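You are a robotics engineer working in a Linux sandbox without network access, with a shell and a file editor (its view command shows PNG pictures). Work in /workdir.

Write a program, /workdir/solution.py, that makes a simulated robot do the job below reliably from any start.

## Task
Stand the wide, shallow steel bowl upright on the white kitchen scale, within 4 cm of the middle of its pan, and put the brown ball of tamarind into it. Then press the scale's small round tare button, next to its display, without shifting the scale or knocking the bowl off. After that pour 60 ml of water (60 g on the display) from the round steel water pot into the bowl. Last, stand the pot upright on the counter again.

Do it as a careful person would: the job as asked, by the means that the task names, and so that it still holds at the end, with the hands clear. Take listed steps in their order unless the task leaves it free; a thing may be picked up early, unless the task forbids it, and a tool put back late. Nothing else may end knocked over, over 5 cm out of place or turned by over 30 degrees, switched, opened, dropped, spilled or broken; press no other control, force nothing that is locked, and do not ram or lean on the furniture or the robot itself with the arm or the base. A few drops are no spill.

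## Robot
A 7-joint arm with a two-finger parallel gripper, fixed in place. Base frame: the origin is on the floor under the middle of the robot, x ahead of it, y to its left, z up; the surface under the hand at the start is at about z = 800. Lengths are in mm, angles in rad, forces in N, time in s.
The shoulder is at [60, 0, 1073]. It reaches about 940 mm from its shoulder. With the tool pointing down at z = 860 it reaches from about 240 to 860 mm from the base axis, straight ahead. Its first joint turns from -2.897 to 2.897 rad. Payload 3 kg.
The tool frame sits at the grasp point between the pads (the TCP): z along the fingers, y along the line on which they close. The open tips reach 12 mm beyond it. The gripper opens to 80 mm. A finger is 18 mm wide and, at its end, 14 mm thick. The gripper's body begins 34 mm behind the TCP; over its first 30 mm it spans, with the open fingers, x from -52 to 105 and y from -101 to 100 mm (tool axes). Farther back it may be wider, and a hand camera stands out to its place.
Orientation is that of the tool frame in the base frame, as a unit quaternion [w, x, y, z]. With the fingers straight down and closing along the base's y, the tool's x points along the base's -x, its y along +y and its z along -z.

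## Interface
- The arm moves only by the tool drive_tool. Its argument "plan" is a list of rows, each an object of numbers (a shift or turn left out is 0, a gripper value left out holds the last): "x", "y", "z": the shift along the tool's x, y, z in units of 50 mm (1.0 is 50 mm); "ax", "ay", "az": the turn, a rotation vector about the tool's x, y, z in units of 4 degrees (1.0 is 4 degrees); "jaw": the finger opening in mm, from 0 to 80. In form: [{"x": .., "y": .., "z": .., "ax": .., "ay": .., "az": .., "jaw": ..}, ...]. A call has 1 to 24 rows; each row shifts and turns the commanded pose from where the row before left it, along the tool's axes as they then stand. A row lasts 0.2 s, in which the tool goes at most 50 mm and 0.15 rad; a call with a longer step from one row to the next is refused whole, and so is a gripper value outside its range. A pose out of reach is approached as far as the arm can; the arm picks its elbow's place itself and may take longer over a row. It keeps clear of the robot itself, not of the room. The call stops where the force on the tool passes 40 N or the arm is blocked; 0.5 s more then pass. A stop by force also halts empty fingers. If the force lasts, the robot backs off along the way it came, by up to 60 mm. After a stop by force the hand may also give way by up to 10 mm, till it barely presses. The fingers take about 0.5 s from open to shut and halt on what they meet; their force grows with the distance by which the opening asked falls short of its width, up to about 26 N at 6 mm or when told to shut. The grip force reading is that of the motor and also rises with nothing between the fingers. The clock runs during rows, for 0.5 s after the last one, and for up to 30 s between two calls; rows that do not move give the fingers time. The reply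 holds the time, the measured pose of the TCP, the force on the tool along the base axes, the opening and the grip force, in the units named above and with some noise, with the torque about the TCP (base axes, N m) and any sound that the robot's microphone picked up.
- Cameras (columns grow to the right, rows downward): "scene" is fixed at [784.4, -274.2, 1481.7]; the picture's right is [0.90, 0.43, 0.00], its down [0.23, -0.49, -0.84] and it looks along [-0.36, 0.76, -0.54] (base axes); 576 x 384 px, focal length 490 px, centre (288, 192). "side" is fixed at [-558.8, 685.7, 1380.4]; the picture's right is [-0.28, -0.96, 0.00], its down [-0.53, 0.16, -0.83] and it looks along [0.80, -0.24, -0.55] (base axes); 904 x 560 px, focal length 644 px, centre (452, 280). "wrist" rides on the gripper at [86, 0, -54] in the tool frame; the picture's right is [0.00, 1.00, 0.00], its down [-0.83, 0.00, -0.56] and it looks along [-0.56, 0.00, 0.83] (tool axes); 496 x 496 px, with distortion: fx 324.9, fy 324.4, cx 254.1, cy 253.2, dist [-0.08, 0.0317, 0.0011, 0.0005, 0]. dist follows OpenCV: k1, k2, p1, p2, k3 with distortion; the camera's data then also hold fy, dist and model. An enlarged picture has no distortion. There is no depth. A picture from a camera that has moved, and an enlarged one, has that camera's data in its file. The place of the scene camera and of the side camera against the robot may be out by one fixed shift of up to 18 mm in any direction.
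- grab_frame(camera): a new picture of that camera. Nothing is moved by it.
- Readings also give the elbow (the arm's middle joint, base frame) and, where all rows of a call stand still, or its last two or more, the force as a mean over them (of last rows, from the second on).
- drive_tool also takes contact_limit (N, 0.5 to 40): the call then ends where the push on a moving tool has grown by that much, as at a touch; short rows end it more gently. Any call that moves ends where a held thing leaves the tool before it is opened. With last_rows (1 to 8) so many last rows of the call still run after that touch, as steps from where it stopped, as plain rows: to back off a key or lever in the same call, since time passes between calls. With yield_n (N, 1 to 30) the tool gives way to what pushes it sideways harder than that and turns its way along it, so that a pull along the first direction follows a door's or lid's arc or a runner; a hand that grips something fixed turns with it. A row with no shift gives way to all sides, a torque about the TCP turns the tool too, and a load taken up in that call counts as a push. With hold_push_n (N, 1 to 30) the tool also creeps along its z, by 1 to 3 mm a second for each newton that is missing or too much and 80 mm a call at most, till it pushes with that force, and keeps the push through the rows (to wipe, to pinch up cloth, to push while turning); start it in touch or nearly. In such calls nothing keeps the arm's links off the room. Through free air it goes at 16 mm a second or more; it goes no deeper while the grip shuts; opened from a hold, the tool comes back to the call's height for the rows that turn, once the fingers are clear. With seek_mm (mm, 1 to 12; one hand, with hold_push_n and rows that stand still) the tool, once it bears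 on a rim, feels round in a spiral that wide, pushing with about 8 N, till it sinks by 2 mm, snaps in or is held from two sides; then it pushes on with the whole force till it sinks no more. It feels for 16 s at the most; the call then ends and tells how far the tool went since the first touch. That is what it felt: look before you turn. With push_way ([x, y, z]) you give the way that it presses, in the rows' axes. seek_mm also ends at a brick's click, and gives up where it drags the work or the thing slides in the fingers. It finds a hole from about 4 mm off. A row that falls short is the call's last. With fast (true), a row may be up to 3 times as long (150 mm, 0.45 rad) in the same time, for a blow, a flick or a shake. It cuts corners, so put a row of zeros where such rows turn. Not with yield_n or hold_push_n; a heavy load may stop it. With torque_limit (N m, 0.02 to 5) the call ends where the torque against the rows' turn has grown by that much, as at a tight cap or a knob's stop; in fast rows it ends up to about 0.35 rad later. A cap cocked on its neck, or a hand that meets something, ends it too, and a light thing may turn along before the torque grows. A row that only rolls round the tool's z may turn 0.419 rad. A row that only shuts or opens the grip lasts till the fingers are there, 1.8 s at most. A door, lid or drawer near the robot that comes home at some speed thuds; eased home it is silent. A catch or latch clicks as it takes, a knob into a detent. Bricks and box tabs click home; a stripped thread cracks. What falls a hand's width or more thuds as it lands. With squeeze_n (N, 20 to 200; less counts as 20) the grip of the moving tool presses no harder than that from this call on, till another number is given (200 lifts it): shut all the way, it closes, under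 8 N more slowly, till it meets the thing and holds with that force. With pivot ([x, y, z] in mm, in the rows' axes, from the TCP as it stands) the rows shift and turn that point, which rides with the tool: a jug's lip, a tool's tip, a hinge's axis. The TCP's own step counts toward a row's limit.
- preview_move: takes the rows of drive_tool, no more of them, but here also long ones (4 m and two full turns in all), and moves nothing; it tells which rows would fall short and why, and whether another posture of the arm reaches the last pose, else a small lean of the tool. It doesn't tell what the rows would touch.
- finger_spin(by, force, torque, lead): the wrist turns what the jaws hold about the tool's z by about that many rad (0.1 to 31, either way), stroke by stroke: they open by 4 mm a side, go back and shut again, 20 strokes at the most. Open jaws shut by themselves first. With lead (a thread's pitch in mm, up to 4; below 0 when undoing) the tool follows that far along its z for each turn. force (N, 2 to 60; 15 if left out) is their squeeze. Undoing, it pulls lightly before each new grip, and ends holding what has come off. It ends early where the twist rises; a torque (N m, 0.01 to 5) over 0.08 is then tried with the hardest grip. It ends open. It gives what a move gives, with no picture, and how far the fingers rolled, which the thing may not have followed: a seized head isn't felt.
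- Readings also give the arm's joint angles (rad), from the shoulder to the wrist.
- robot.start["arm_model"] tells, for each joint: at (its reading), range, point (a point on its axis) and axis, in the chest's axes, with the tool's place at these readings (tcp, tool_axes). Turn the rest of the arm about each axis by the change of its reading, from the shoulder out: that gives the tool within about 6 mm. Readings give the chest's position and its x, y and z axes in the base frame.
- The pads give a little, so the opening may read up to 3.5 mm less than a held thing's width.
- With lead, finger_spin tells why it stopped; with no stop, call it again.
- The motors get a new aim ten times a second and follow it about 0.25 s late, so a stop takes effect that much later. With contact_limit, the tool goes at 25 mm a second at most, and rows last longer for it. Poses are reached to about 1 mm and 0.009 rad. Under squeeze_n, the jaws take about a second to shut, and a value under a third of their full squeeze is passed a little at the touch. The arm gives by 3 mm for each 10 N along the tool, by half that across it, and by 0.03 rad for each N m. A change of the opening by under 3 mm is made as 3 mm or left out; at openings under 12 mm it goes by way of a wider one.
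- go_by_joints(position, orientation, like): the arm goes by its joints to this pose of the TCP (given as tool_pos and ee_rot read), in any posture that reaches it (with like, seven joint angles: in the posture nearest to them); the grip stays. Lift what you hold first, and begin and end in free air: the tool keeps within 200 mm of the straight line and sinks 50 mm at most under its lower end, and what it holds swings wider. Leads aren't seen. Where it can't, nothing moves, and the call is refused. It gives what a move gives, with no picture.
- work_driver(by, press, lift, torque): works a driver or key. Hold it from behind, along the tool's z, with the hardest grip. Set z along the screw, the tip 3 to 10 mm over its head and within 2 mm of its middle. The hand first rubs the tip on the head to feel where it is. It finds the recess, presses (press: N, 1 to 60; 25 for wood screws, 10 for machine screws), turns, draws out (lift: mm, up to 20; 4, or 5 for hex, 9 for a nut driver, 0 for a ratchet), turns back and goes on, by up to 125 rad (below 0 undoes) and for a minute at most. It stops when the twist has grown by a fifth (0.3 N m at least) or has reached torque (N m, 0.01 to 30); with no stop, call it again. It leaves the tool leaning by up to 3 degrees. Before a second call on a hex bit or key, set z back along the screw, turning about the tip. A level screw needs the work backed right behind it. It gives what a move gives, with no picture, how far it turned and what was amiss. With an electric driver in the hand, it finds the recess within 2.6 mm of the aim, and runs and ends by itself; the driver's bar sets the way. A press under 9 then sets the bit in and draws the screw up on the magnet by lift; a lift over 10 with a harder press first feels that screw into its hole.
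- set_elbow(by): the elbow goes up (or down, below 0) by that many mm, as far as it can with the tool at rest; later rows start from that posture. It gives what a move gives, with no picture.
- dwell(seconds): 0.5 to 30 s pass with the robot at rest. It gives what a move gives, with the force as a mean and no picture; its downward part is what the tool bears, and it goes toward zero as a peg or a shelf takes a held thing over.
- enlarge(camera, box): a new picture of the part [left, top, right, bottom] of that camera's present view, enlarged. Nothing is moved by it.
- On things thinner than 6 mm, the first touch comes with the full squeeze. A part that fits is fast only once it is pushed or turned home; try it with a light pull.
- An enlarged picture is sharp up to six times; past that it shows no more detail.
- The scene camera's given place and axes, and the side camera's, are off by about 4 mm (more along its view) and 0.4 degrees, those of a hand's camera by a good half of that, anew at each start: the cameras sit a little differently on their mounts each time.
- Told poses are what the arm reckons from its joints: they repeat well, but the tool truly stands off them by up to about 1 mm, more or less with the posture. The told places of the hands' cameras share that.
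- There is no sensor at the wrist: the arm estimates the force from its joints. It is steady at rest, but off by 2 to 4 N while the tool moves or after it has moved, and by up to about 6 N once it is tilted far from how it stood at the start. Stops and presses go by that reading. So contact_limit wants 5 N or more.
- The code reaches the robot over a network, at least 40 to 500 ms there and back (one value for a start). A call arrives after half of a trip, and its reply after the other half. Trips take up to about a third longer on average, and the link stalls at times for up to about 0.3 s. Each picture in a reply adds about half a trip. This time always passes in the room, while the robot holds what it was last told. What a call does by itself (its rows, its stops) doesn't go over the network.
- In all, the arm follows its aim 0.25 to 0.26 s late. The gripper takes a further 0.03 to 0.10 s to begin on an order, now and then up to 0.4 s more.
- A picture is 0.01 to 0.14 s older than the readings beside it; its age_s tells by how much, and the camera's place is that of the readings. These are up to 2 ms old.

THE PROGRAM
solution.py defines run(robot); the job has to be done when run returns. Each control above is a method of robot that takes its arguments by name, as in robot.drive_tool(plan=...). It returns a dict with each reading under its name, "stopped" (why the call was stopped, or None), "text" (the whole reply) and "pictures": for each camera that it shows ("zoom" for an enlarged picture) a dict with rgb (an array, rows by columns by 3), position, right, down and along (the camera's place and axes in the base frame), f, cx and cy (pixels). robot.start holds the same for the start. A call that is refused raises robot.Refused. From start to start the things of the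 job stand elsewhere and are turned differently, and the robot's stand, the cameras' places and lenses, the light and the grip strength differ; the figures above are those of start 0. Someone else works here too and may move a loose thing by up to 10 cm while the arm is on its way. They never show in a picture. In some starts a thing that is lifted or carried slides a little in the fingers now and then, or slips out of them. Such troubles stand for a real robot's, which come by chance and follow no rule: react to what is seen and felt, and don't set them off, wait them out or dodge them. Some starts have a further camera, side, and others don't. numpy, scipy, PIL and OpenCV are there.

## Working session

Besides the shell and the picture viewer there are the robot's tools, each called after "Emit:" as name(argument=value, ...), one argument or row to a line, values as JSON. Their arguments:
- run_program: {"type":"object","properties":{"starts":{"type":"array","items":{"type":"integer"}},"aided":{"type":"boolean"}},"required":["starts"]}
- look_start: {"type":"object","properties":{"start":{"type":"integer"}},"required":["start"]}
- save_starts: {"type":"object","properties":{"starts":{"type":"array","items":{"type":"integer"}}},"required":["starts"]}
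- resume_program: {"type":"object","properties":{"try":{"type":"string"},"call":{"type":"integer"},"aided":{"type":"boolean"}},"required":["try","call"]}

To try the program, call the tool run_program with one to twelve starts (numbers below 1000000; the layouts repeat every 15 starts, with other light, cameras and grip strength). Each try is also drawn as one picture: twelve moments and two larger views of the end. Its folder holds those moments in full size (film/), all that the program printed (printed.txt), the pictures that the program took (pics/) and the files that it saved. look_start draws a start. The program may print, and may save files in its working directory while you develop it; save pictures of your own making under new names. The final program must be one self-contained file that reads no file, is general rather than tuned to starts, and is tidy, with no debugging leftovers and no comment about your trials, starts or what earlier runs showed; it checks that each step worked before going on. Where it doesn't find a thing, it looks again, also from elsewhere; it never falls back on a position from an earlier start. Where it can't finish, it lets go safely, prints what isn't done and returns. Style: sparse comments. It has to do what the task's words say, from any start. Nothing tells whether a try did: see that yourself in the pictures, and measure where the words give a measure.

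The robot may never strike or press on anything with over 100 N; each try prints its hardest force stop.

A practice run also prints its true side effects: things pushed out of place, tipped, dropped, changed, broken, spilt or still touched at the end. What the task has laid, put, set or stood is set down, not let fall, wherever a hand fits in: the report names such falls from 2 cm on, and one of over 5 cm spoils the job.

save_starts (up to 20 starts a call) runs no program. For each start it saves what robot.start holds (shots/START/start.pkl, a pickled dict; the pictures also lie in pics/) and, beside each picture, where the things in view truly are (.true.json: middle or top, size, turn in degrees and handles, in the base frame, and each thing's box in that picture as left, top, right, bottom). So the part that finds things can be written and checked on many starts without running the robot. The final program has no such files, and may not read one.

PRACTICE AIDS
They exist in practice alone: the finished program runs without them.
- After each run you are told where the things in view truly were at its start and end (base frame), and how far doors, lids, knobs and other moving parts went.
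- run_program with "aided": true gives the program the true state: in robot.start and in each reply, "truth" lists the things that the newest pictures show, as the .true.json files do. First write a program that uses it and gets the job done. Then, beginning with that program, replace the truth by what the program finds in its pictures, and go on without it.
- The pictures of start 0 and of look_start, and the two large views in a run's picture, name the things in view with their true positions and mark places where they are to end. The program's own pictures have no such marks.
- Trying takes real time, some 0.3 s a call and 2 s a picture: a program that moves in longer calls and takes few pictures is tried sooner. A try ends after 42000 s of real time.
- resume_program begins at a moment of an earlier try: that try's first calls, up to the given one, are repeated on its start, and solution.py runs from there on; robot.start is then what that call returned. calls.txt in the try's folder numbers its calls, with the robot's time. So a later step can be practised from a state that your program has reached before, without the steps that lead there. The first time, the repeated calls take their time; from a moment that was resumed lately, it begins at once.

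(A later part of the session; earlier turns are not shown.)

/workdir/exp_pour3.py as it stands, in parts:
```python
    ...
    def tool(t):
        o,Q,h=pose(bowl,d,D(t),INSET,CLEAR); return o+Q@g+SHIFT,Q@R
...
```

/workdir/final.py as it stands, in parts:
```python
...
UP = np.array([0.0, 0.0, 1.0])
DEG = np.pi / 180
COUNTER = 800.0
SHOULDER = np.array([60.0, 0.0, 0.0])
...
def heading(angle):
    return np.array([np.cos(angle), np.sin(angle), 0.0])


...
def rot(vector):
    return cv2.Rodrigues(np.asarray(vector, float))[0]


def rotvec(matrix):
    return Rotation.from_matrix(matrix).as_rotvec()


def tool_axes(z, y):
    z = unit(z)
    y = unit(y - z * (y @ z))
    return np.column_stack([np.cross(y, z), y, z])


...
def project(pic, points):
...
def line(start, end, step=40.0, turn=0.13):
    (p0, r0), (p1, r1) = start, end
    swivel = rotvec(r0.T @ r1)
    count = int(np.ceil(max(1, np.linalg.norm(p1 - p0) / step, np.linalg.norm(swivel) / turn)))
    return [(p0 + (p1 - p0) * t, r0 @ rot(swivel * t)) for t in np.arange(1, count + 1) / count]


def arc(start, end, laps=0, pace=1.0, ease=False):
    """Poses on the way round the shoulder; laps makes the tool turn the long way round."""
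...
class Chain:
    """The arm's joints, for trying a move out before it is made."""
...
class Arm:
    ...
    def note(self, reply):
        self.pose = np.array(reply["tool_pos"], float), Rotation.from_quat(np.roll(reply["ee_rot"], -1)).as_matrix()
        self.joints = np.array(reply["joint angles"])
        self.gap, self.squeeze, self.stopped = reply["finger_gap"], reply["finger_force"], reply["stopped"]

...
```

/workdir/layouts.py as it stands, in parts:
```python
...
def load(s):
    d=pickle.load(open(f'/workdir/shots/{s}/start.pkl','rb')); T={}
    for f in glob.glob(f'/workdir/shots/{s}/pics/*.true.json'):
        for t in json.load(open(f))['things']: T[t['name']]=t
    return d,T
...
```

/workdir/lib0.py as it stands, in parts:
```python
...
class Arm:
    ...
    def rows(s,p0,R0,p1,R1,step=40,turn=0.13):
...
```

```bash
cd /workdir && cat runs/036_start204/log.txt | cut -c1-700; ls runs | tail -30 | tr '\n' ' '
```

```text
   0.0 likely scale [array([360., 528.]), array([660., 264.]), array([582., 186.])] err [12. -9.]
   5.6   #4 drive 13 [ -74.8  400.4 1191.6] gap 80.0 0.1 F [-3.0, -0.6, 1.4] q [ 0.  -1.5  0.8  2.1  1.1  2.2  0.4]  out of reach, approached as far as the arm can: row 5 (row 5: the arm would meet the robot's body; short by 8.0 mm and 0.052 rad)
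   5.6 REFUSED go_by_joints it found no way there; nothing moved
   5.6 likely scale [array([360., 528.]), array([294., 558.]), array([582., 372.])] err [12. -9.]
   9.9   #9 drive 8 [ -49.7  411.4 1188.3] gap 80.0 0.1 F [-0.5, -0.5, 1.6] q [-0.1 -1.6  0.8  2.1  1.1  2.2  0.1]  out of reach, approached as far as the arm can: row 2 (row 2: the arm would meet the robot's body; short by 6.0 mm and 0.052 rad)
   9.9 REFUSED go_by_joints it found no way there; nothing moved
031_start117 031_start119 032_start117 032_start131 032_start132 032_start134 032_start139 033_start110 033_start111 033_start113 033_start120 033_start121 033_start122 033_start123 033_start127 033_start129 033_start130 034_start200 034_start201 034_start202 034_start203 034_start204 034_start205 034_start206 034_start207 034_start208 034_start209 034_start210 034_start211 036_start204 # notes
```

View /workdir/shots/204/pics/000_side.png

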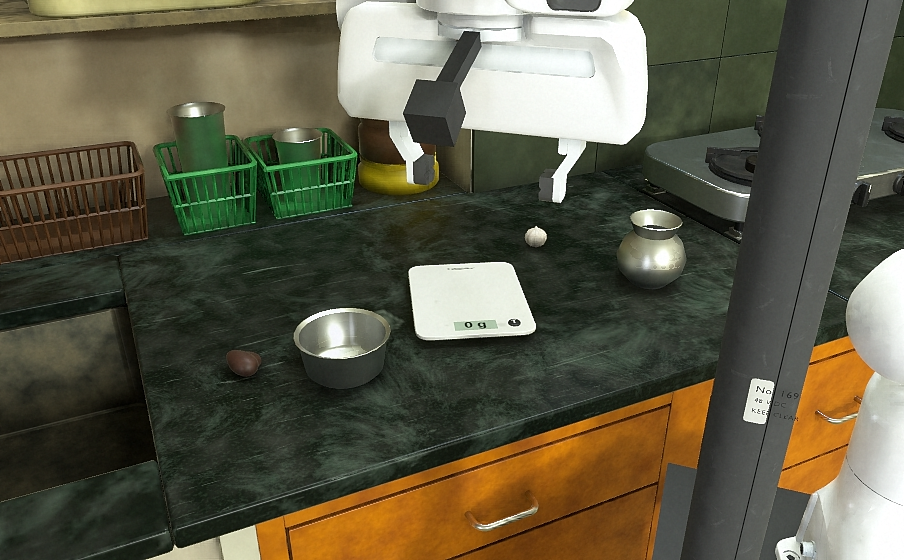

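```bash
cd /workdir; cat final.py > solution.py; cat >> solution.py <<'E'

def rows_of(origin, poses):
    p, r = origin; rows=[]
    for p1, r1 in poses:
        steps = np.r_[r.T @ (p1 - p) / 50, rotvec(r.T @ r1) / (4 * DEG)]
        rows.append(dict(zip(("x", "y", "z", "ax", "ay", "az"), steps.tolist())))
        p, r = p1, r1
    return rows
def run(robot):
    arm = Arm(robot)
    f=open('log.txt','w')
    def pv(name, poses):
        rep = robot.preview_move(plan=rows_of(arm.pose, poses))
        print(name, len(poses), {k:v for k,v in rep.items() if k not in('pictures',)}, file=f)
    for a in (90, 60, 25):
        out = heading(a*DEG)
        pose = (SHOULDER + out * 440 + UP * (COUNTER + 380), tool_axes(-UP, np.cross(UP, out)))
        pv(f'arc{a}', arc(arm.pose, pose))
        pv(f'noturn{a}', arc(arm.pose, (pose[0], arm.pose[1])))
        pv(f'line noturn{a}', line(arm.pose, (pose[0], arm.pose[1])))
        pv(f'line noturn+turn{a}', line(arm.pose, (pose[0], arm.pose[1]),60)+line((pose[0], arm.pose[1]), pose, 60, 0.2))
        far = pose[0]+out*120
        pv(f'far{a}', line(arm.pose, (far, arm.pose[1]), 60)+line((far, arm.pose[1]), pose, 60, 0.2))
E
python3 -c "import solution"; python3 - <<'E'
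import cv2,numpy as np,glob
ims=[]
for s in (204,0,2,7,9,12,14,17):
    im=cv2.imread(f'/workdir/shots/{s}/pics/000_scene.png'); cv2.putText(im,str(s),(5,25),0,1,(0,255,255),2); ims.append(im)
cv2.imwrite('/workdir/v/m.png',np.vstack([np.hstack(ims[i:i+3]) for i in (0,3)]))
E
```

```text
(no output)
```

Emit:
run_program(
  starts=[204],
  aided=true,
)

```text
start 204: the program ran to its end; ended at 5 s after 15 calls; force stops 0; side effects: none; picture: runs/037_start204/film.png
truly, at the start (base frame, mm): steel small bowl middle [134.0, 637.0, 829.0], turned 146.0 degrees; kitchen scale pan top [364.0, 545.0, 818.0], turned -64.0 degrees; tamarind pulp middle [91.0, 760.0, 812.0], turned 84.0 degrees; kitchen scale tare button middle [295.0, 450.0, 819.0], slid to -0.0 (shut 0.0, open 2.0); steel water pot middle [525.0, 291.0, 854.0], turned -42.0 degrees; granite counter top [417.0, 559.0, 800.0], turned -45.0 degrees; kitchen scale middle [348.0, 537.0, 809.0], turned -64.0 degrees
truly, at the end (base frame, mm): steel small bowl middle [134.0, 637.0, 829.0], turned 146.0 degrees; kitchen scale pan top [364.0, 545.0, 818.0], turned -64.0 degrees; tamarind pulp middle [91.0, 760.0, 812.0], turned 84.0 degrees; kitchen scale tare button middle [295.0, 450.0, 819.0], slid to -0.0 (shut 0.0, open 2.0); steel water pot middle [525.0, 291.0, 854.0], turned -42.0 degrees; granite counter top [417.0, 559.0, 800.0], turned -45.0 degrees; kitchen scale middle [348.0, 537.0, 809.0], turned -64.0 degrees
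truly, parts that move: kitchen scale tare button slides from 0 (shut) to 2 (open) mm: -0 at the start, -0 to -0 on the way, -0 at the end
```

View /workdir/v/m.png

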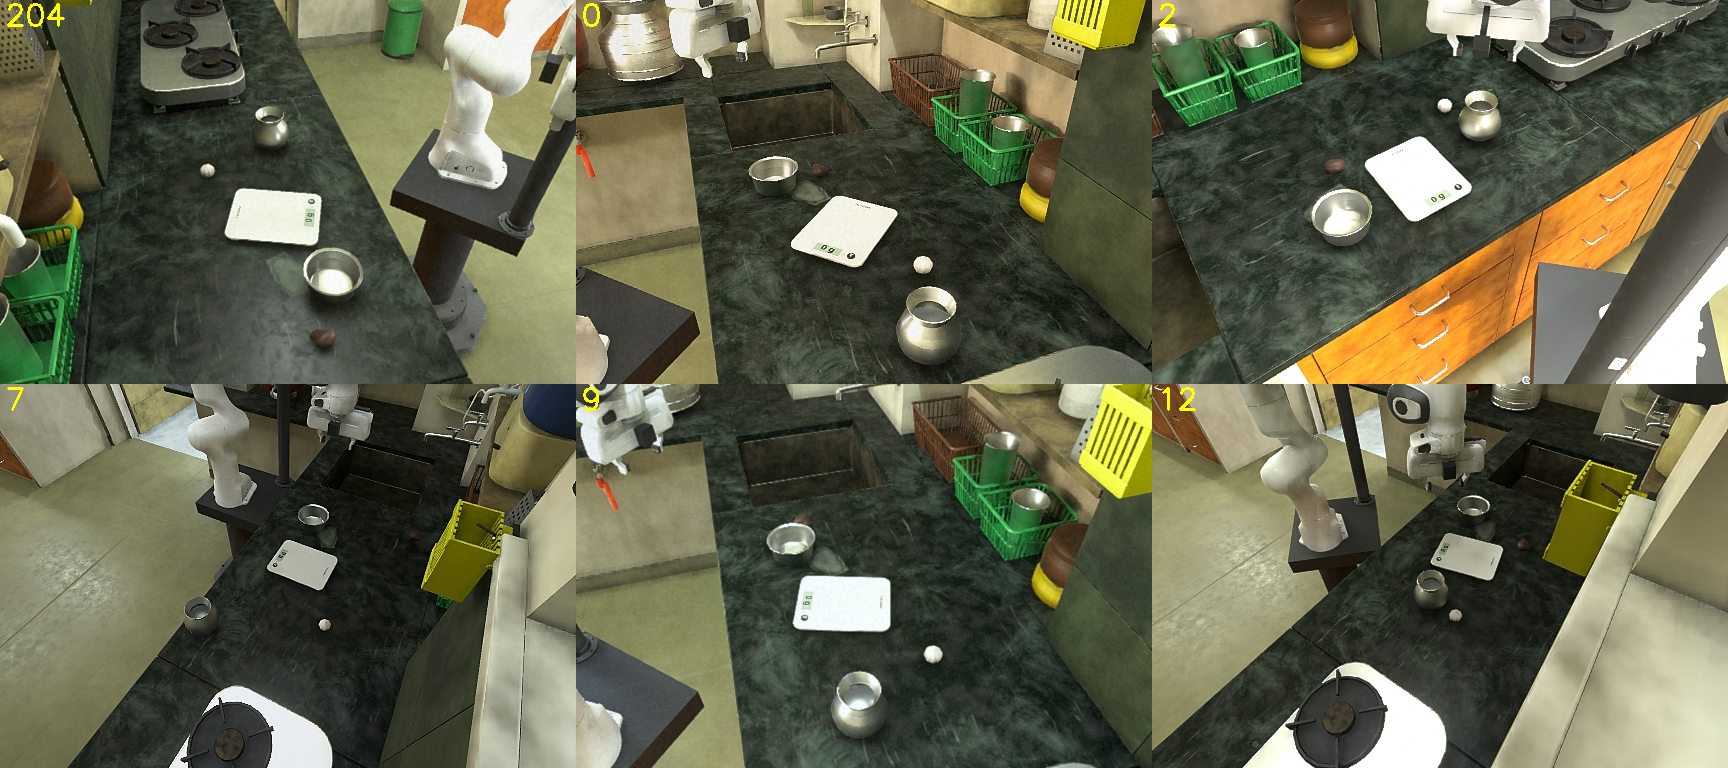

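```bash
cd /workdir && cut -c1-900 runs/037_start204/log.txt; python3 - <<'E'
import pickle,numpy as np
def ray(s,c,u,v):
    p=pickle.load(open(f'/workdir/shots/{s}/start.pkl','rb'))['pictures'][c]
    d=np.array(p['along'])+(u-p['cx'])/p['f']*np.array(p['right'])+(v-p['cy'])/p['f']*np.array(p['down'])
    return np.array(p['position']),d
def cross(rs):
    A=[];b=[]
    for o,d in rs:
        n=np.array([-d[1],d[0]]); n/=np.linalg.norm(n); A.append(n); b.append(n@o[:2])
    return np.linalg.lstsq(np.array(A),np.array(b),rcond=None)[0]
print(cross([ray(204,'scene',530,190),ray(204,'side',775,300)]))
for s,u,v in ((204,515,222),(7,284,100),(12,1363-1152,500-384)):
    o,d=ray(s,'scene',u,v); print(s,[ (o+d*(z-o[2])/d[2]).round() for z in (740,760)])
E
```

```text
arc90 13 {'stopped': None, 'text': "would fall short: row 5, 7, 8, 9, 10, 11, 12, 13 (row 5: the arm would meet the robot's body; short by 5.0 mm and 0.035 rad; another posture of the arm reaches the last pose)", 'would fall short': "row 5, 7, 8, 9, 10, 11, 12, 13 (row 5: the arm would meet the robot's body; short by 5.0 mm and 0.035 rad; another posture of the arm reaches the last pose)", 'truth': [{'name': 'steel small bowl', 'centre': [134.0, 637.0, 829.0], 'size': [115.0, 116.0, 57.0], 'yaw': 146.0, 'tilt': 0, 'foot_top_z': [800.0, 857.0]}, {'name': 'kitchen scale pan', 'top': [364.0, 545.0, 818.0], 'size': [146.0, 140.0], 'yaw': -64.0}, {'name': 'tamarind pulp', 'centre': [91.0, 760.0, 812.0], 'size': [50.0, 50.0, 30.0], 'yaw': 84.0, 'tilt': 22, 'foot_top_z': [786.0, 839.0]}, {'name': 'kitchen scale tare button', 'centre': [295.0, 450.0, 819.0], 'handles': [[295.0, 450.0, 821.0]], '
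noturn90 6 {'stopped': None, 'text': "would fall short: row 3, 4, 5, 6 (row 3: the arm would meet the robot's body; short by 4.0 mm and 0.0 rad; another posture of the arm reaches the last pose)", 'would fall short': "row 3, 4, 5, 6 (row 3: the arm would meet the robot's body; short by 4.0 mm and 0.0 rad; another posture of the arm reaches the last pose)", 'truth': [{'name': 'steel small bowl', 'centre': [134.0, 637.0, 829.0], 'size': [115.0, 116.0, 57.0], 'yaw': 146.0, 'tilt': 0, 'foot_top_z': [800.0, 857.0]}, {'name': 'kitchen scale pan', 'top': [364.0, 545.0, 818.0], 'size': [146.0, 140.0], 'yaw': -64.0}, {'name': 'tamarind pulp', 'centre': [91.0, 760.0, 812.0], 'size': [50.0, 50.0, 30.0], 'yaw': 84.0, 'tilt': 22, 'foot_top_z': [786.0, 839.0]}, {'name': 'kitchen scale tare button', 'centre': [295.0, 450.0, 819.0], 'handles': [[295.0, 450.0, 821.0]], 'moves': 'slides', 'axis': [0.0, 0.
line noturn90 6 {'stopped': None, 'text': "would fall short: row 3, 4, 5, 6 (row 3: the arm would meet the robot's body; short by 23.0 mm and 0.0 rad; another posture of the arm reaches the last pose)", 'would fall short': "row 3, 4, 5, 6 (row 3: the arm would meet the robot's body; short by 23.0 mm and 0.0 rad; another posture of the arm reaches the last pose)", 'truth': [{'name': 'steel small bowl', 'centre': [134.0, 637.0, 829.0], 'size': [115.0, 116.0, 57.0], 'yaw': 146.0, 'tilt': 0, 'foot_top_z': [800.0, 857.0]}, {'name': 'kitchen scale pan', 'top': [364.0, 545.0, 818.0], 'size': [146.0, 140.0], 'yaw': -64.0}, {'name': 'tamarind pulp', 'centre': [91.0, 760.0, 812.0], 'size': [50.0, 50.0, 30.0], 'yaw': 84.0, 'tilt': 22, 'foot_top_z': [786.0, 839.0]}, {'name': 'kitchen scale tare button', 'centre': [295.0, 450.0, 819.0], 'handles': [[295.0, 450.0, 821.0]], 'moves': 'slides', 'axis': [
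line noturn+turn90 12 {'stopped': None, 'text': "would fall short: row 2, 3, 4, 5, 6, 7, 8, 9, 10, 11, 12 (row 2: the arm would meet the robot's body; short by 13.0 mm and 0.0 rad; another posture of the arm reaches the last pose)", 'would fall short': "row 2, 3, 4, 5, 6, 7, 8, 9, 10, 11, 12 (row 2: the arm would meet the robot's body; short by 13.0 mm and 0.0 rad; another posture of the arm reaches the last pose)", 'truth': [{'name': 'steel small bowl', 'centre': [134.0, 637.0, 829.0], 'size': [115.0, 116.0, 57.0], 'yaw': 146.0, 'tilt': 0, 'foot_top_z': [800.0, 857.0]}, {'name': 'kitchen scale pan', 'top': [364.0, 545.0, 818.0], 'size': [146.0, 140.0], 'yaw': -64.0}, {'name': 'tamarind pulp', 'centre': [91.0, 760.0, 812.0], 'size': [50.0, 50.0, 30.0], 'yaw': 84.0, 'tilt': 22, 'foot_top_z': [786.0, 839.0]}, {'name': 'kitchen scale tare button', 'centre': [295.0, 450.0, 819.0], 'handles':
far90 13 {'stopped': None, 'text': "would fall short: row 3, 4, 5, 6, 7, 8, 9, 10, 11, 12, 13 (row 3: the arm would meet the robot's body; short by 53.0 mm and 0.0 rad; another posture of the arm reaches the last pose)", 'would fall short': "row 3, 4, 5, 6, 7, 8, 9, 10, 11, 12, 13 (row 3: the arm would meet the robot's body; short by 53.0 mm and 0.0 rad; another posture of the arm reaches the last pose)", 'truth': [{'name': 'steel small bowl', 'centre': [134.0, 637.0, 829.0], 'size': [115.0, 116.0, 57.0], 'yaw': 146.0, 'tilt': 0, 'foot_top_z': [800.0, 857.0]}, {'name': 'kitchen scale pan', 'top': [364.0, 545.0, 818.0], 'size': [146.0, 140.0], 'yaw': -64.0}, {'name': 'tamarind pulp', 'centre': [91.0, 760.0, 812.0], 'size': [50.0, 50.0, 30.0], 'yaw': 84.0, 'tilt': 22, 'foot_top_z': [786.0, 839.0]}, {'name': 'kitchen scale tare button', 'centre': [295.0, 450.0, 819.0], 'handles': [[295.0, 4
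arc60 12 {'stopped': None, 'text': "would fall short: row 3, 4, 5, 6, 7, 8, 9, 10, 11, 12 (row 3: the arm would meet the robot's body; short by 36.0 mm and 0.087 rad; another posture of the arm reaches the last pose)", 'would fall short': "row 3, 4, 5, 6, 7, 8, 9, 10, 11, 12 (row 3: the arm would meet the robot's body; short by 36.0 mm and 0.087 rad; another posture of the arm reaches the last pose)", 'truth': [{'name': 'steel small bowl', 'centre': [134.0, 637.0, 829.0], 'size': [115.0, 116.0, 57.0], 'yaw': 146.0, 'tilt': 0, 'foot_top_z': [800.0, 857.0]}, {'name': 'kitchen scale pan', 'top': [364.0, 545.0, 818.0], 'size': [146.0, 140.0], 'yaw': -64.0}, {'name': 'tamarind pulp', 'centre': [91.0, 760.0, 812.0], 'size': [50.0, 50.0, 30.0], 'yaw': 84.0, 'tilt': 22, 'foot_top_z': [786.0, 839.0]}, {'name': 'kitchen scale tare button', 'centre': [295.0, 450.0, 819.0], 'handles': [[295.0, 450.0
noturn60 12 {'stopped': None, 'text': "would fall short: row 3, 4, 5, 6, 7, 8, 9, 10, 11, 12 (row 3: the arm would meet the robot's body; short by 7.0 mm and 0.0 rad; another posture of the arm reaches the last pose)", 'would fall short': "row 3, 4, 5, 6, 7, 8, 9, 10, 11, 12 (row 3: the arm would meet the robot's body; short by 7.0 mm and 0.0 rad; another posture of the arm reaches the last pose)", 'truth': [{'name': 'steel small bowl', 'centre': [134.0, 637.0, 829.0], 'size': [115.0, 116.0, 57.0], 'yaw': 146.0, 'tilt': 0, 'foot_top_z': [800.0, 857.0]}, {'name': 'kitchen scale pan', 'top': [364.0, 545.0, 818.0], 'size': [146.0, 140.0], 'yaw': -64.0}, {'name': 'tamarind pulp', 'centre': [91.0, 760.0, 812.0], 'size': [50.0, 50.0, 30.0], 'yaw': 84.0, 'tilt': 22, 'foot_top_z': [786.0, 839.0]}, {'name': 'kitchen scale tare button', 'centre': [295.0, 450.0, 819.0], 'handles': [[295.0, 450.0, 8
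line noturn60 11 {'stopped': None, 'text': "would fall short: row 2, 3, 4, 5, 6, 7, 8, 9, 10, 11 (row 2: the arm would meet the robot's body; short by 8.0 mm and 0.0 rad; another posture of the arm reaches the last pose)", 'would fall short': "row 2, 3, 4, 5, 6, 7, 8, 9, 10, 11 (row 2: the arm would meet the robot's body; short by 8.0 mm and 0.0 rad; another posture of the arm reaches the last pose)", 'truth': [{'name': 'steel small bowl', 'centre': [134.0, 637.0, 829.0], 'size': [115.0, 116.0, 57.0], 'yaw': 146.0, 'tilt': 0, 'foot_top_z': [800.0, 857.0]}, {'name': 'kitchen scale pan', 'top': [364.0, 545.0, 818.0], 'size': [146.0, 140.0], 'yaw': -64.0}, {'name': 'tamarind pulp', 'centre': [91.0, 760.0, 812.0], 'size': [50.0, 50.0, 30.0], 'yaw': 84.0, 'tilt': 22, 'foot_top_z': [786.0, 839.0]}, {'name': 'kitchen scale tare button', 'centre': [295.0, 450.0, 819.0], 'handles': [[295.0, 450.0
line noturn+turn60 13 {'stopped': None, 'text': "would fall short: row 2, 3, 4, 5, 6, 7, 8, 9, 10, 11, 12, 13 (row 2: the arm would meet the robot's body; short by 48.0 mm and 0.0 rad; another posture of the arm reaches the last pose)", 'would fall short': "row 2, 3, 4, 5, 6, 7, 8, 9, 10, 11, 12, 13 (row 2: the arm would meet the robot's body; short by 48.0 mm and 0.0 rad; another posture of the arm reaches the last pose)", 'truth': [{'name': 'steel small bowl', 'centre': [134.0, 637.0, 829.0], 'size': [115.0, 116.0, 57.0], 'yaw': 146.0, 'tilt': 0, 'foot_top_z': [800.0, 857.0]}, {'name': 'kitchen scale pan', 'top': [364.0, 545.0, 818.0], 'size': [146.0, 140.0], 'yaw': -64.0}, {'name': 'tamarind pulp', 'centre': [91.0, 760.0, 812.0], 'size': [50.0, 50.0, 30.0], 'yaw': 84.0, 'tilt': 22, 'foot_top_z': [786.0, 839.0]}, {'name': 'kitchen scale tare button', 'centre': [295.0, 450.0, 819.0], 'h
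far60 15 {'stopped': None, 'text': "would fall short: row 2, 3, 4, 5, 6, 7, 8, 9, 10, 11, 12, 13, 14, 15 (row 2: the arm would meet the robot's body; short by 35.0 mm and 0.0 rad; another posture of the arm reaches the last pose)", 'would fall short': "row 2, 3, 4, 5, 6, 7, 8, 9, 10, 11, 12, 13, 14, 15 (row 2: the arm would meet the robot's body; short by 35.0 mm and 0.0 rad; another posture of the arm reaches the last pose)", 'truth': [{'name': 'steel small bowl', 'centre': [134.0, 637.0, 829.0], 'size': [115.0, 116.0, 57.0], 'yaw': 146.0, 'tilt': 0, 'foot_top_z': [800.0, 857.0]}, {'name': 'kitchen scale pan', 'top': [364.0, 545.0, 818.0], 'size': [146.0, 140.0], 'yaw': -64.0}, {'name': 'tamarind pulp', 'centre': [91.0, 760.0, 812.0], 'size': [50.0, 50.0, 30.0], 'yaw': 84.0, 'tilt': 22, 'foot_top_z': [786.0, 839.0]}, {'name': 'kitchen scale tare button', 'centre': [295.0, 450.0, 819.0],
arc25 18 {'stopped': None, 'text': "would fall short: row 3, 4, 5, 6, 7, 8, 9, 10, 11, 12, 13, 14, 15, 16, 17, 18 (row 3: the arm would meet the robot's body; short by 35.0 mm and 0.017 rad; another posture of the arm reaches the last pose)", 'would fall short': "row 3, 4, 5, 6, 7, 8, 9, 10, 11, 12, 13, 14, 15, 16, 17, 18 (row 3: the arm would meet the robot's body; short by 35.0 mm and 0.017 rad; another posture of the arm reaches the last pose)", 'truth': [{'name': 'steel small bowl', 'centre': [134.0, 637.0, 829.0], 'size': [115.0, 116.0, 57.0], 'yaw': 146.0, 'tilt': 0, 'foot_top_z': [800.0, 857.0]}, {'name': 'kitchen scale pan', 'top': [364.0, 545.0, 818.0], 'size': [146.0, 140.0], 'yaw': -64.0}, {'name': 'tamarind pulp', 'centre': [91.0, 760.0, 812.0], 'size': [50.0, 50.0, 30.0], 'yaw': 84.0, 'tilt': 22, 'foot_top_z': [786.0, 839.0]}, {'name': 'kitchen scale tare button', 'centre':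 
noturn25 18 {'stopped': None, 'text': "would fall short: row 3, 4, 5, 6, 7, 8, 9, 10, 11, 12, 13, 14, 15, 16, 17, 18 (row 3: the arm would meet the robot's body; short by 15.0 mm and 0.0 rad; another posture of the arm reaches the last pose)", 'would fall short': "row 3, 4, 5, 6, 7, 8, 9, 10, 11, 12, 13, 14, 15, 16, 17, 18 (row 3: the arm would meet the robot's body; short by 15.0 mm and 0.0 rad; another posture of the arm reaches the last pose)", 'truth': [{'name': 'steel small bowl', 'centre': [134.0, 637.0, 829.0], 'size': [115.0, 116.0, 57.0], 'yaw': 146.0, 'tilt': 0, 'foot_top_z': [800.0, 857.0]}, {'name': 'kitchen scale pan', 'top': [364.0, 545.0, 818.0], 'size': [146.0, 140.0], 'yaw': -64.0}, {'name': 'tamarind pulp', 'centre': [91.0, 760.0, 812.0], 'size': [50.0, 50.0, 30.0], 'yaw': 84.0, 'tilt': 22, 'foot_top_z': [786.0, 839.0]}, {'name': 'kitchen scale tare button', 'centre': [
line noturn25 16 {'stopped': None, 'text': "would fall short: row 3, 4, 5, 6, 7, 8, 9, 10, 11, 12, 13, 14, 15, 16 (row 3: the arm would meet the robot's body; short by 28.0 mm and 0.0 rad; another posture of the arm reaches the last pose)", 'would fall short': "row 3, 4, 5, 6, 7, 8, 9, 10, 11, 12, 13, 14, 15, 16 (row 3: the arm would meet the robot's body; short by 28.0 mm and 0.0 rad; another posture of the arm reaches the last pose)", 'truth': [{'name': 'steel small bowl', 'centre': [134.0, 637.0, 829.0], 'size': [115.0, 116.0, 57.0], 'yaw': 146.0, 'tilt': 0, 'foot_top_z': [800.0, 857.0]}, {'name': 'kitchen scale pan', 'top': [364.0, 545.0, 818.0], 'size': [146.0, 140.0], 'yaw': -64.0}, {'name': 'tamarind pulp', 'centre': [91.0, 760.0, 812.0], 'size': [50.0, 50.0, 30.0], 'yaw': 84.0, 'tilt': 22, 'foot_top_z': [786.0, 839.0]}, {'name': 'kitchen scale tare button', 'centre': [295.0, 450.
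line noturn+turn25 14 {'stopped': None, 'text': "would fall short: row 2, 3, 4, 5, 6, 7, 8, 9, 10, 11, 12, 13, 14 (row 2: the arm would meet the robot's body; short by 25.0 mm and 0.0 rad; another posture of the arm reaches the last pose)", 'would fall short': "row 2, 3, 4, 5, 6, 7, 8, 9, 10, 11, 12, 13, 14 (row 2: the arm would meet the robot's body; short by 25.0 mm and 0.0 rad; another posture of the arm reaches the last pose)", 'truth': [{'name': 'steel small bowl', 'centre': [134.0, 637.0, 829.0], 'size': [115.0, 116.0, 57.0], 'yaw': 146.0, 'tilt': 0, 'foot_top_z': [800.0, 857.0]}, {'name': 'kitchen scale pan', 'top': [364.0, 545.0, 818.0], 'size': [146.0, 140.0], 'yaw': -64.0}, {'name': 'tamarind pulp', 'centre': [91.0, 760.0, 812.0], 'size': [50.0, 50.0, 30.0], 'yaw': 84.0, 'tilt': 22, 'foot_top_z': [786.0, 839.0]}, {'name': 'kitchen scale tare button', 'centre': [295.0, 450.0, 81
far25 15 {'stopped': None, 'text': "would fall short: row 2, 3, 4, 5, 6, 7, 8, 9, 10, 11, 12, 13, 14, 15 (row 2: the arm would meet the robot's body; short by 40.0 mm and 0.0 rad; another posture of the arm reaches the last pose)", 'would fall short': "row 2, 3, 4, 5, 6, 7, 8, 9, 10, 11, 12, 13, 14, 15 (row 2: the arm would meet the robot's body; short by 40.0 mm and 0.0 rad; another posture of the arm reaches the last pose)", 'truth': [{'name': 'steel small bowl', 'centre': [134.0, 637.0, 829.0], 'size': [115.0, 116.0, 57.0], 'yaw': 146.0, 'tilt': 0, 'foot_top_z': [800.0, 857.0]}, {'name': 'kitchen scale pan', 'top': [364.0, 545.0, 818.0], 'size': [146.0, 140.0], 'yaw': -64.0}, {'name': 'tamarind pulp', 'centre': [91.0, 760.0, 812.0], 'size': [50.0, 50.0, 30.0], 'yaw': 84.0, 'tilt': 22, 'foot_top_z': [786.0, 839.0]}, {'name': 'kitchen scale tare button', 'centre': [295.0, 450.0, 819.0],
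[-157.86360096  166.6451564 ]
204 [array([-160.,  148.,  740.]), array([-159.,  171.,  760.])]
7 [array([-163.,  168.,  740.]), array([-138.,  181.,  760.])]
12 [array([-180.,  146.,  740.]), array([-152.,  149.,  760.])]
```

```bash
cd /workdir && cat final.py > solution.py; cat >> solution.py <<'E'

def rows_of(origin, poses):
    p, r = origin; rows=[]
    for p1, r1 in poses:
        steps = np.r_[r.T @ (p1 - p) / 50, rotvec(r.T @ r1) / (4 * DEG)]
        rows.append(dict(zip(("x", "y", "z", "ax", "ay", "az"), steps.tolist())))
        p, r = p1, r1
    return rows
def run(robot):
    arm = Arm(robot)
    f=open('log.txt','w')
    def pv(name, poses):
        rep = robot.preview_move(plan=rows_of(arm.pose, poses))
        print(name, len(poses), list(rep), rep['text'][:200], file=f)
    def target(a):
        out = heading(a*DEG)
        return (SHOULDER + out * 440 + UP * (COUNTER + 380), tool_axes(-UP, np.cross(UP, out)))
    def show(name, rep):
        arm.note(rep); print(name, rep['time'], rep['tool_pos'], rep['joint angles'], rep['elbow'], rep['stopped'], rep['text'].split('\n')[-1][:200], file=f)
    for by in (20, 200):
        try: show('elbow', robot.set_elbow(by=by))
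        except robot.Refused as e: print('refused', e, file=f)
        for a in (90, 60, 25): pv(f'arc{a}', arc(arm.pose, target(a)))
    pose = target(90)
    try: show('joints', robot.go_by_joints(position=pose[0].tolist(), orientation=np.roll(Rotation.from_matrix(pose[1]).as_quat(), 1).tolist()))
    except robot.Refused as e: print('refused', e, file=f)
    for a in (125, 110, 60, 25): pv(f'arc{a}', arc(arm.pose, target(a)))
E
python3 -c "import solution"
```

```text
(no output)
```

Emit:
run_program(
  starts=[204],
  aided=true,
)

```text
start 204: the program ran to its end; ended at 6 s after 13 calls; force stops 0; side effects: none; picture: runs/038_start204/film.png
truly, at the start (base frame, mm): steel small bowl middle [134.0, 637.0, 829.0], turned 146.0 degrees; kitchen scale pan top [364.0, 545.0, 818.0], turned -64.0 degrees; tamarind pulp middle [91.0, 760.0, 812.0], turned 84.0 degrees; kitchen scale tare button middle [295.0, 450.0, 819.0], slid to -0.0 (shut 0.0, open 2.0); steel water pot middle [525.0, 291.0, 854.0], turned -42.0 degrees; granite counter top [417.0, 559.0, 800.0], turned -45.0 degrees; kitchen scale middle [348.0, 537.0, 809.0], turned -64.0 degrees
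truly, at the end (base frame, mm): steel small bowl middle [134.0, 637.0, 829.0], turned 146.0 degrees; kitchen scale pan top [364.0, 545.0, 818.0], turned -64.0 degrees; tamarind pulp middle [91.0, 760.0, 812.0], turned 84.0 degrees; kitchen scale tare button middle [295.0, 450.0, 819.0], slid to -0.0 (shut 0.0, open 2.0); steel water pot middle [525.0, 291.0, 854.0], turned -42.0 degrees; granite counter top [417.0, 559.0, 800.0], turned -45.0 degrees; kitchen scale middle [348.0, 537.0, 809.0], turned -64.0 degrees
truly, parts that move: kitchen scale tare button slides from 0 (shut) to 2 (open) mm: -0 at the start, -0 to -0 on the way, -0 at the end
```

```bash
cd /workdir && cat $(ls -d runs/*_start204 | tail -1)/log.txt | cut -c1-400
```

```text
elbow 1.0 [-135.7, 364.1, 1197.6] [0.939, -0.77, 0.806, 2.18, 0.525, 1.553, 1.571] [-93.9, -109.1, 1339.9] None chest axes: [[1.0, 0.0, 0.0], [0.0, 1.0, 0.0], [0.0, 0.0, 1.0]]
arc90 13 ['stopped', 'text', 'would fall short', 'truth', 'pictures'] would fall short: row 5, 7, 8, 9, 10, 11, 12, 13 (row 5: the arm would meet the robot's body; short by 5.0 mm and 0.035 rad; another posture of the arm reaches the last pose)
arc60 12 ['stopped', 'text', 'would fall short', 'truth', 'pictures'] would fall short: row 3, 4, 5, 6, 7, 8, 9, 10, 11, 12 (row 3: the arm would meet the robot's body; short by 36.0 mm and 0.087 rad; another posture of the arm reaches the last pose)
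arc25 18 ['stopped', 'text', 'would fall short', 'truth', 'pictures'] would fall short: row 3, 4, 5, 6, 7, 8, 9, 10, 11, 12, 13, 14, 15, 16, 17, 18 (row 3: the arm would meet the robot's body; short by 35.0 mm and 0.017 rad; another posture of the arm reaches the last p
elbow 3.3 [-135.7, 364.1, 1197.6] [0.939, -0.77, 0.806, 2.18, 0.525, 1.553, 1.571] [-93.9, -109.1, 1339.9] None chest axes: [[1.0, 0.0, 0.0], [0.0, 1.0, 0.0], [0.0, 0.0, 1.0]]
arc90 13 ['stopped', 'text', 'would fall short', 'truth', 'pictures'] would fall short: row 5, 7, 8, 9, 10, 11, 12, 13 (row 5: the arm would meet the robot's body; short by 5.0 mm and 0.035 rad; another posture of the arm reaches the last pose)
arc60 12 ['stopped', 'text', 'would fall short', 'truth', 'pictures'] would fall short: row 3, 4, 5, 6, 7, 8, 9, 10, 11, 12 (row 3: the arm would meet the robot's body; short by 36.0 mm and 0.087 rad; another posture of the arm reaches the last pose)
arc25 18 ['stopped', 'text', 'would fall short', 'truth', 'pictures'] would fall short: row 3, 4, 5, 6, 7, 8, 9, 10, 11, 12, 13, 14, 15, 16, 17, 18 (row 3: the arm would meet the robot's body; short by 35.0 mm and 0.017 rad; another posture of the arm reaches the last p
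refused it found no way there; nothing moved
arc125 17 ['stopped', 'text', 'every row is in reach', 'truth', 'pictures'] every row is in reach
arc110 15 ['stopped', 'text', 'would fall short', 'truth', 'pictures'] would fall short: row 13 (row 13: the arm would meet the robot's body; short by 2.0 mm and 0.07 rad; another posture of the arm reaches the last pose)
arc60 12 ['stopped', 'text', 'would fall short', 'truth', 'pictures'] would fall short: row 3, 4, 5, 6, 7, 8, 9, 10, 11, 12 (row 3: the arm would meet the robot's body; short by 36.0 mm and 0.087 rad; another posture of the arm reaches the last pose)
arc25 18 ['stopped', 'text', 'would fall short', 'truth', 'pictures'] would fall short: row 3, 4, 5, 6, 7, 8, 9, 10, 11, 12, 13, 14, 15, 16, 17, 18 (row 3: the arm would meet the robot's body; short by 35.0 mm and 0.017 rad; another posture of the arm reaches the last p
```

```bash
cd /workdir && cat > dbg2.py <<'E'
import pickle, json, numpy as np, glob
exec(open('final.py').read())
np.set_printoptions(precision=1, suppress=True, linewidth=160)
st=pickle.load(open('shots/204/start.pkl','rb'))
ch=Chain(st)
def pts(j):
    turn, shift, points = np.eye(3), np.zeros(3), []
    for axis, point, angle in zip(ch.axes, ch.points, np.array(j) - ch.zero):
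        points.append(turn @ point + shift); turn = turn @ rot(axis * angle); shift = points[-1] - turn @ point
    return np.array(points+[turn@ch.tool[0]+shift])
for j in (st['joint angles'],[0,-1.5,.8,2.1,1.1,2.2,.4]): print(pts(j))
print(st['arm_model'])
E
python3 dbg2.py; python3 - <<'E'
import cv2,numpy as np,glob
fs=sorted(glob.glob('/workdir/runs/036_start204/film/*'))
print(fs)
E
```

```text
[[  60.    -0.1 1072.9]
 [  60.    -0.1 1072.9]
 [ -69.9 -177.6 1299.8]
 [ -93.8 -109.4 1339.5]
 [-135.8  275.6 1404.9]
 [-135.8  275.6 1404.9]
 [-135.7  363.9 1298.2]
 [-135.6  364.1 1198.2]]
[[  60.    -0.1 1072.9]
 [  60.    -0.1 1072.9]
 [-255.2   -0.1 1095.3]
 [-251.2   59.1 1152.6]
 [-110.4  326.8 1403.2]
 [-110.4  326.8 1403.2]
 [ -59.7  395.  1293.8]
 [ -64.9  395.4 1194. ]]
{'at': [0.93934, -0.76899, 0.80617, 2.18061, 0.525, 1.55387, 1.57097], 'range': [[-2.86234, 2.86234], [-1.72788, 1.72788], [-2.86234, 2.86234], [0.10472, 3.03687], [-2.86234, 2.86234], [-0.57596, 3.12414], [-3.64774, 2.07694]], 'point': [[60.0, 0.0, 0.0], [60.0, 0.0, 0.0], [-69.7, -177.4, 227.1], [-93.6, -109.1, 266.8], [-135.6, 276.0, 331.7], [-135.6, 276.0, 331.7], [-135.6, 364.0, 224.7]], 'axis': [[0.0, 0.0, 1.0], [-0.8071, 0.5904, 0.0], [-0.4106, -0.5613, 0.7186], [-0.8649, -0.0098, -0.5019], [-0.0016, 0.9999, -0.0168], [-1.0, -0.0016, -0.0008], [0.0008, 0.0, -1.0]], 'slides': [False, False, False, False, False, False, False], 'tcp': [-135.6, 364.0, 124.7], 'tool_axes': [[-1.0, -0.0014, -0.0008], [-0.0014, 1.0, 0.0], [0.0008, 0.0, -1.0]]}
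['/workdir/runs/036_start204/film/00_0s.png', '/workdir/runs/036_start204/film/01_0s.png', '/workdir/runs/036_start204/film/02_1s.png', '/workdir/runs/036_start204/film/03_1s.png', '/workdir/runs/036_start204/film/04_1s.png', '/workdir/runs/036_start204/film/05_6s.png', '/workdir/runs/036_start204/film/06_6s.png', '/workdir/runs/036_start204/film/07_7s.png', '/workdir/runs/036_start204/film/08_7s.png', '/workdir/runs/036_start204/film/09_7s.png', '/workdir/runs/036_start204/film/10_10s.png', '/workdir/runs/036_start204/film/11_10s.png']
```

```bash
cd /workdir && python3 - <<'E'
import pickle,glob,numpy as np,cv2
exec(open('final.py').read())
ims=[]
for d in sorted(glob.glob('shots/*/start.pkl'),key=lambda s:int(s.split('/')[-2])):
    st=pickle.load(open(d,'rb'))
    for c,p in st['pictures'].items():
        if c=='wrist': continue
        top=np.array([-158,165,1380.]); 
        if (top-p['position'])@p['along']<100: continue
        u,v=project(p,top); h,w=p['rgb'].shape[:2]
        zs=[z for z in range(700,2000,10) if 0<project(p,np.array([-158,165,z*1.]))[0]<w and 0<project(p,np.array([-158,165,z*1.]))[1]<h]
        if zs and max(zs)>1330: print(d.split('/')[-2],c,min(zs),max(zs)); 
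        if zs and max(zs)>1380:
            im=p['rgb'][...,::-1].copy()
            for z in range(800,2000,100):
                q=project(p,np.array([-158,165,z*1.])); cv2.circle(im,tuple(int(x) for x in q),2,(0,0,255),-1); cv2.putText(im,str(z),tuple(int(x) for x in q),0,.4,(0,255,255))
            ims.append(cv2.resize(im,(678,420)))
print(len(ims))
ims=ims[:4]
while len(ims)<4: ims.append(ims[0]*0)
cv2.imwrite('v/m.png',np.vstack([np.hstack(ims[:2]),np.hstack(ims[2:])]))
E
```

```text
2 scene 980 1350
4 scene 700 1570
15 side 700 1410
16 side 700 1410
18 side 700 1350
19 scene 700 1560
4
```

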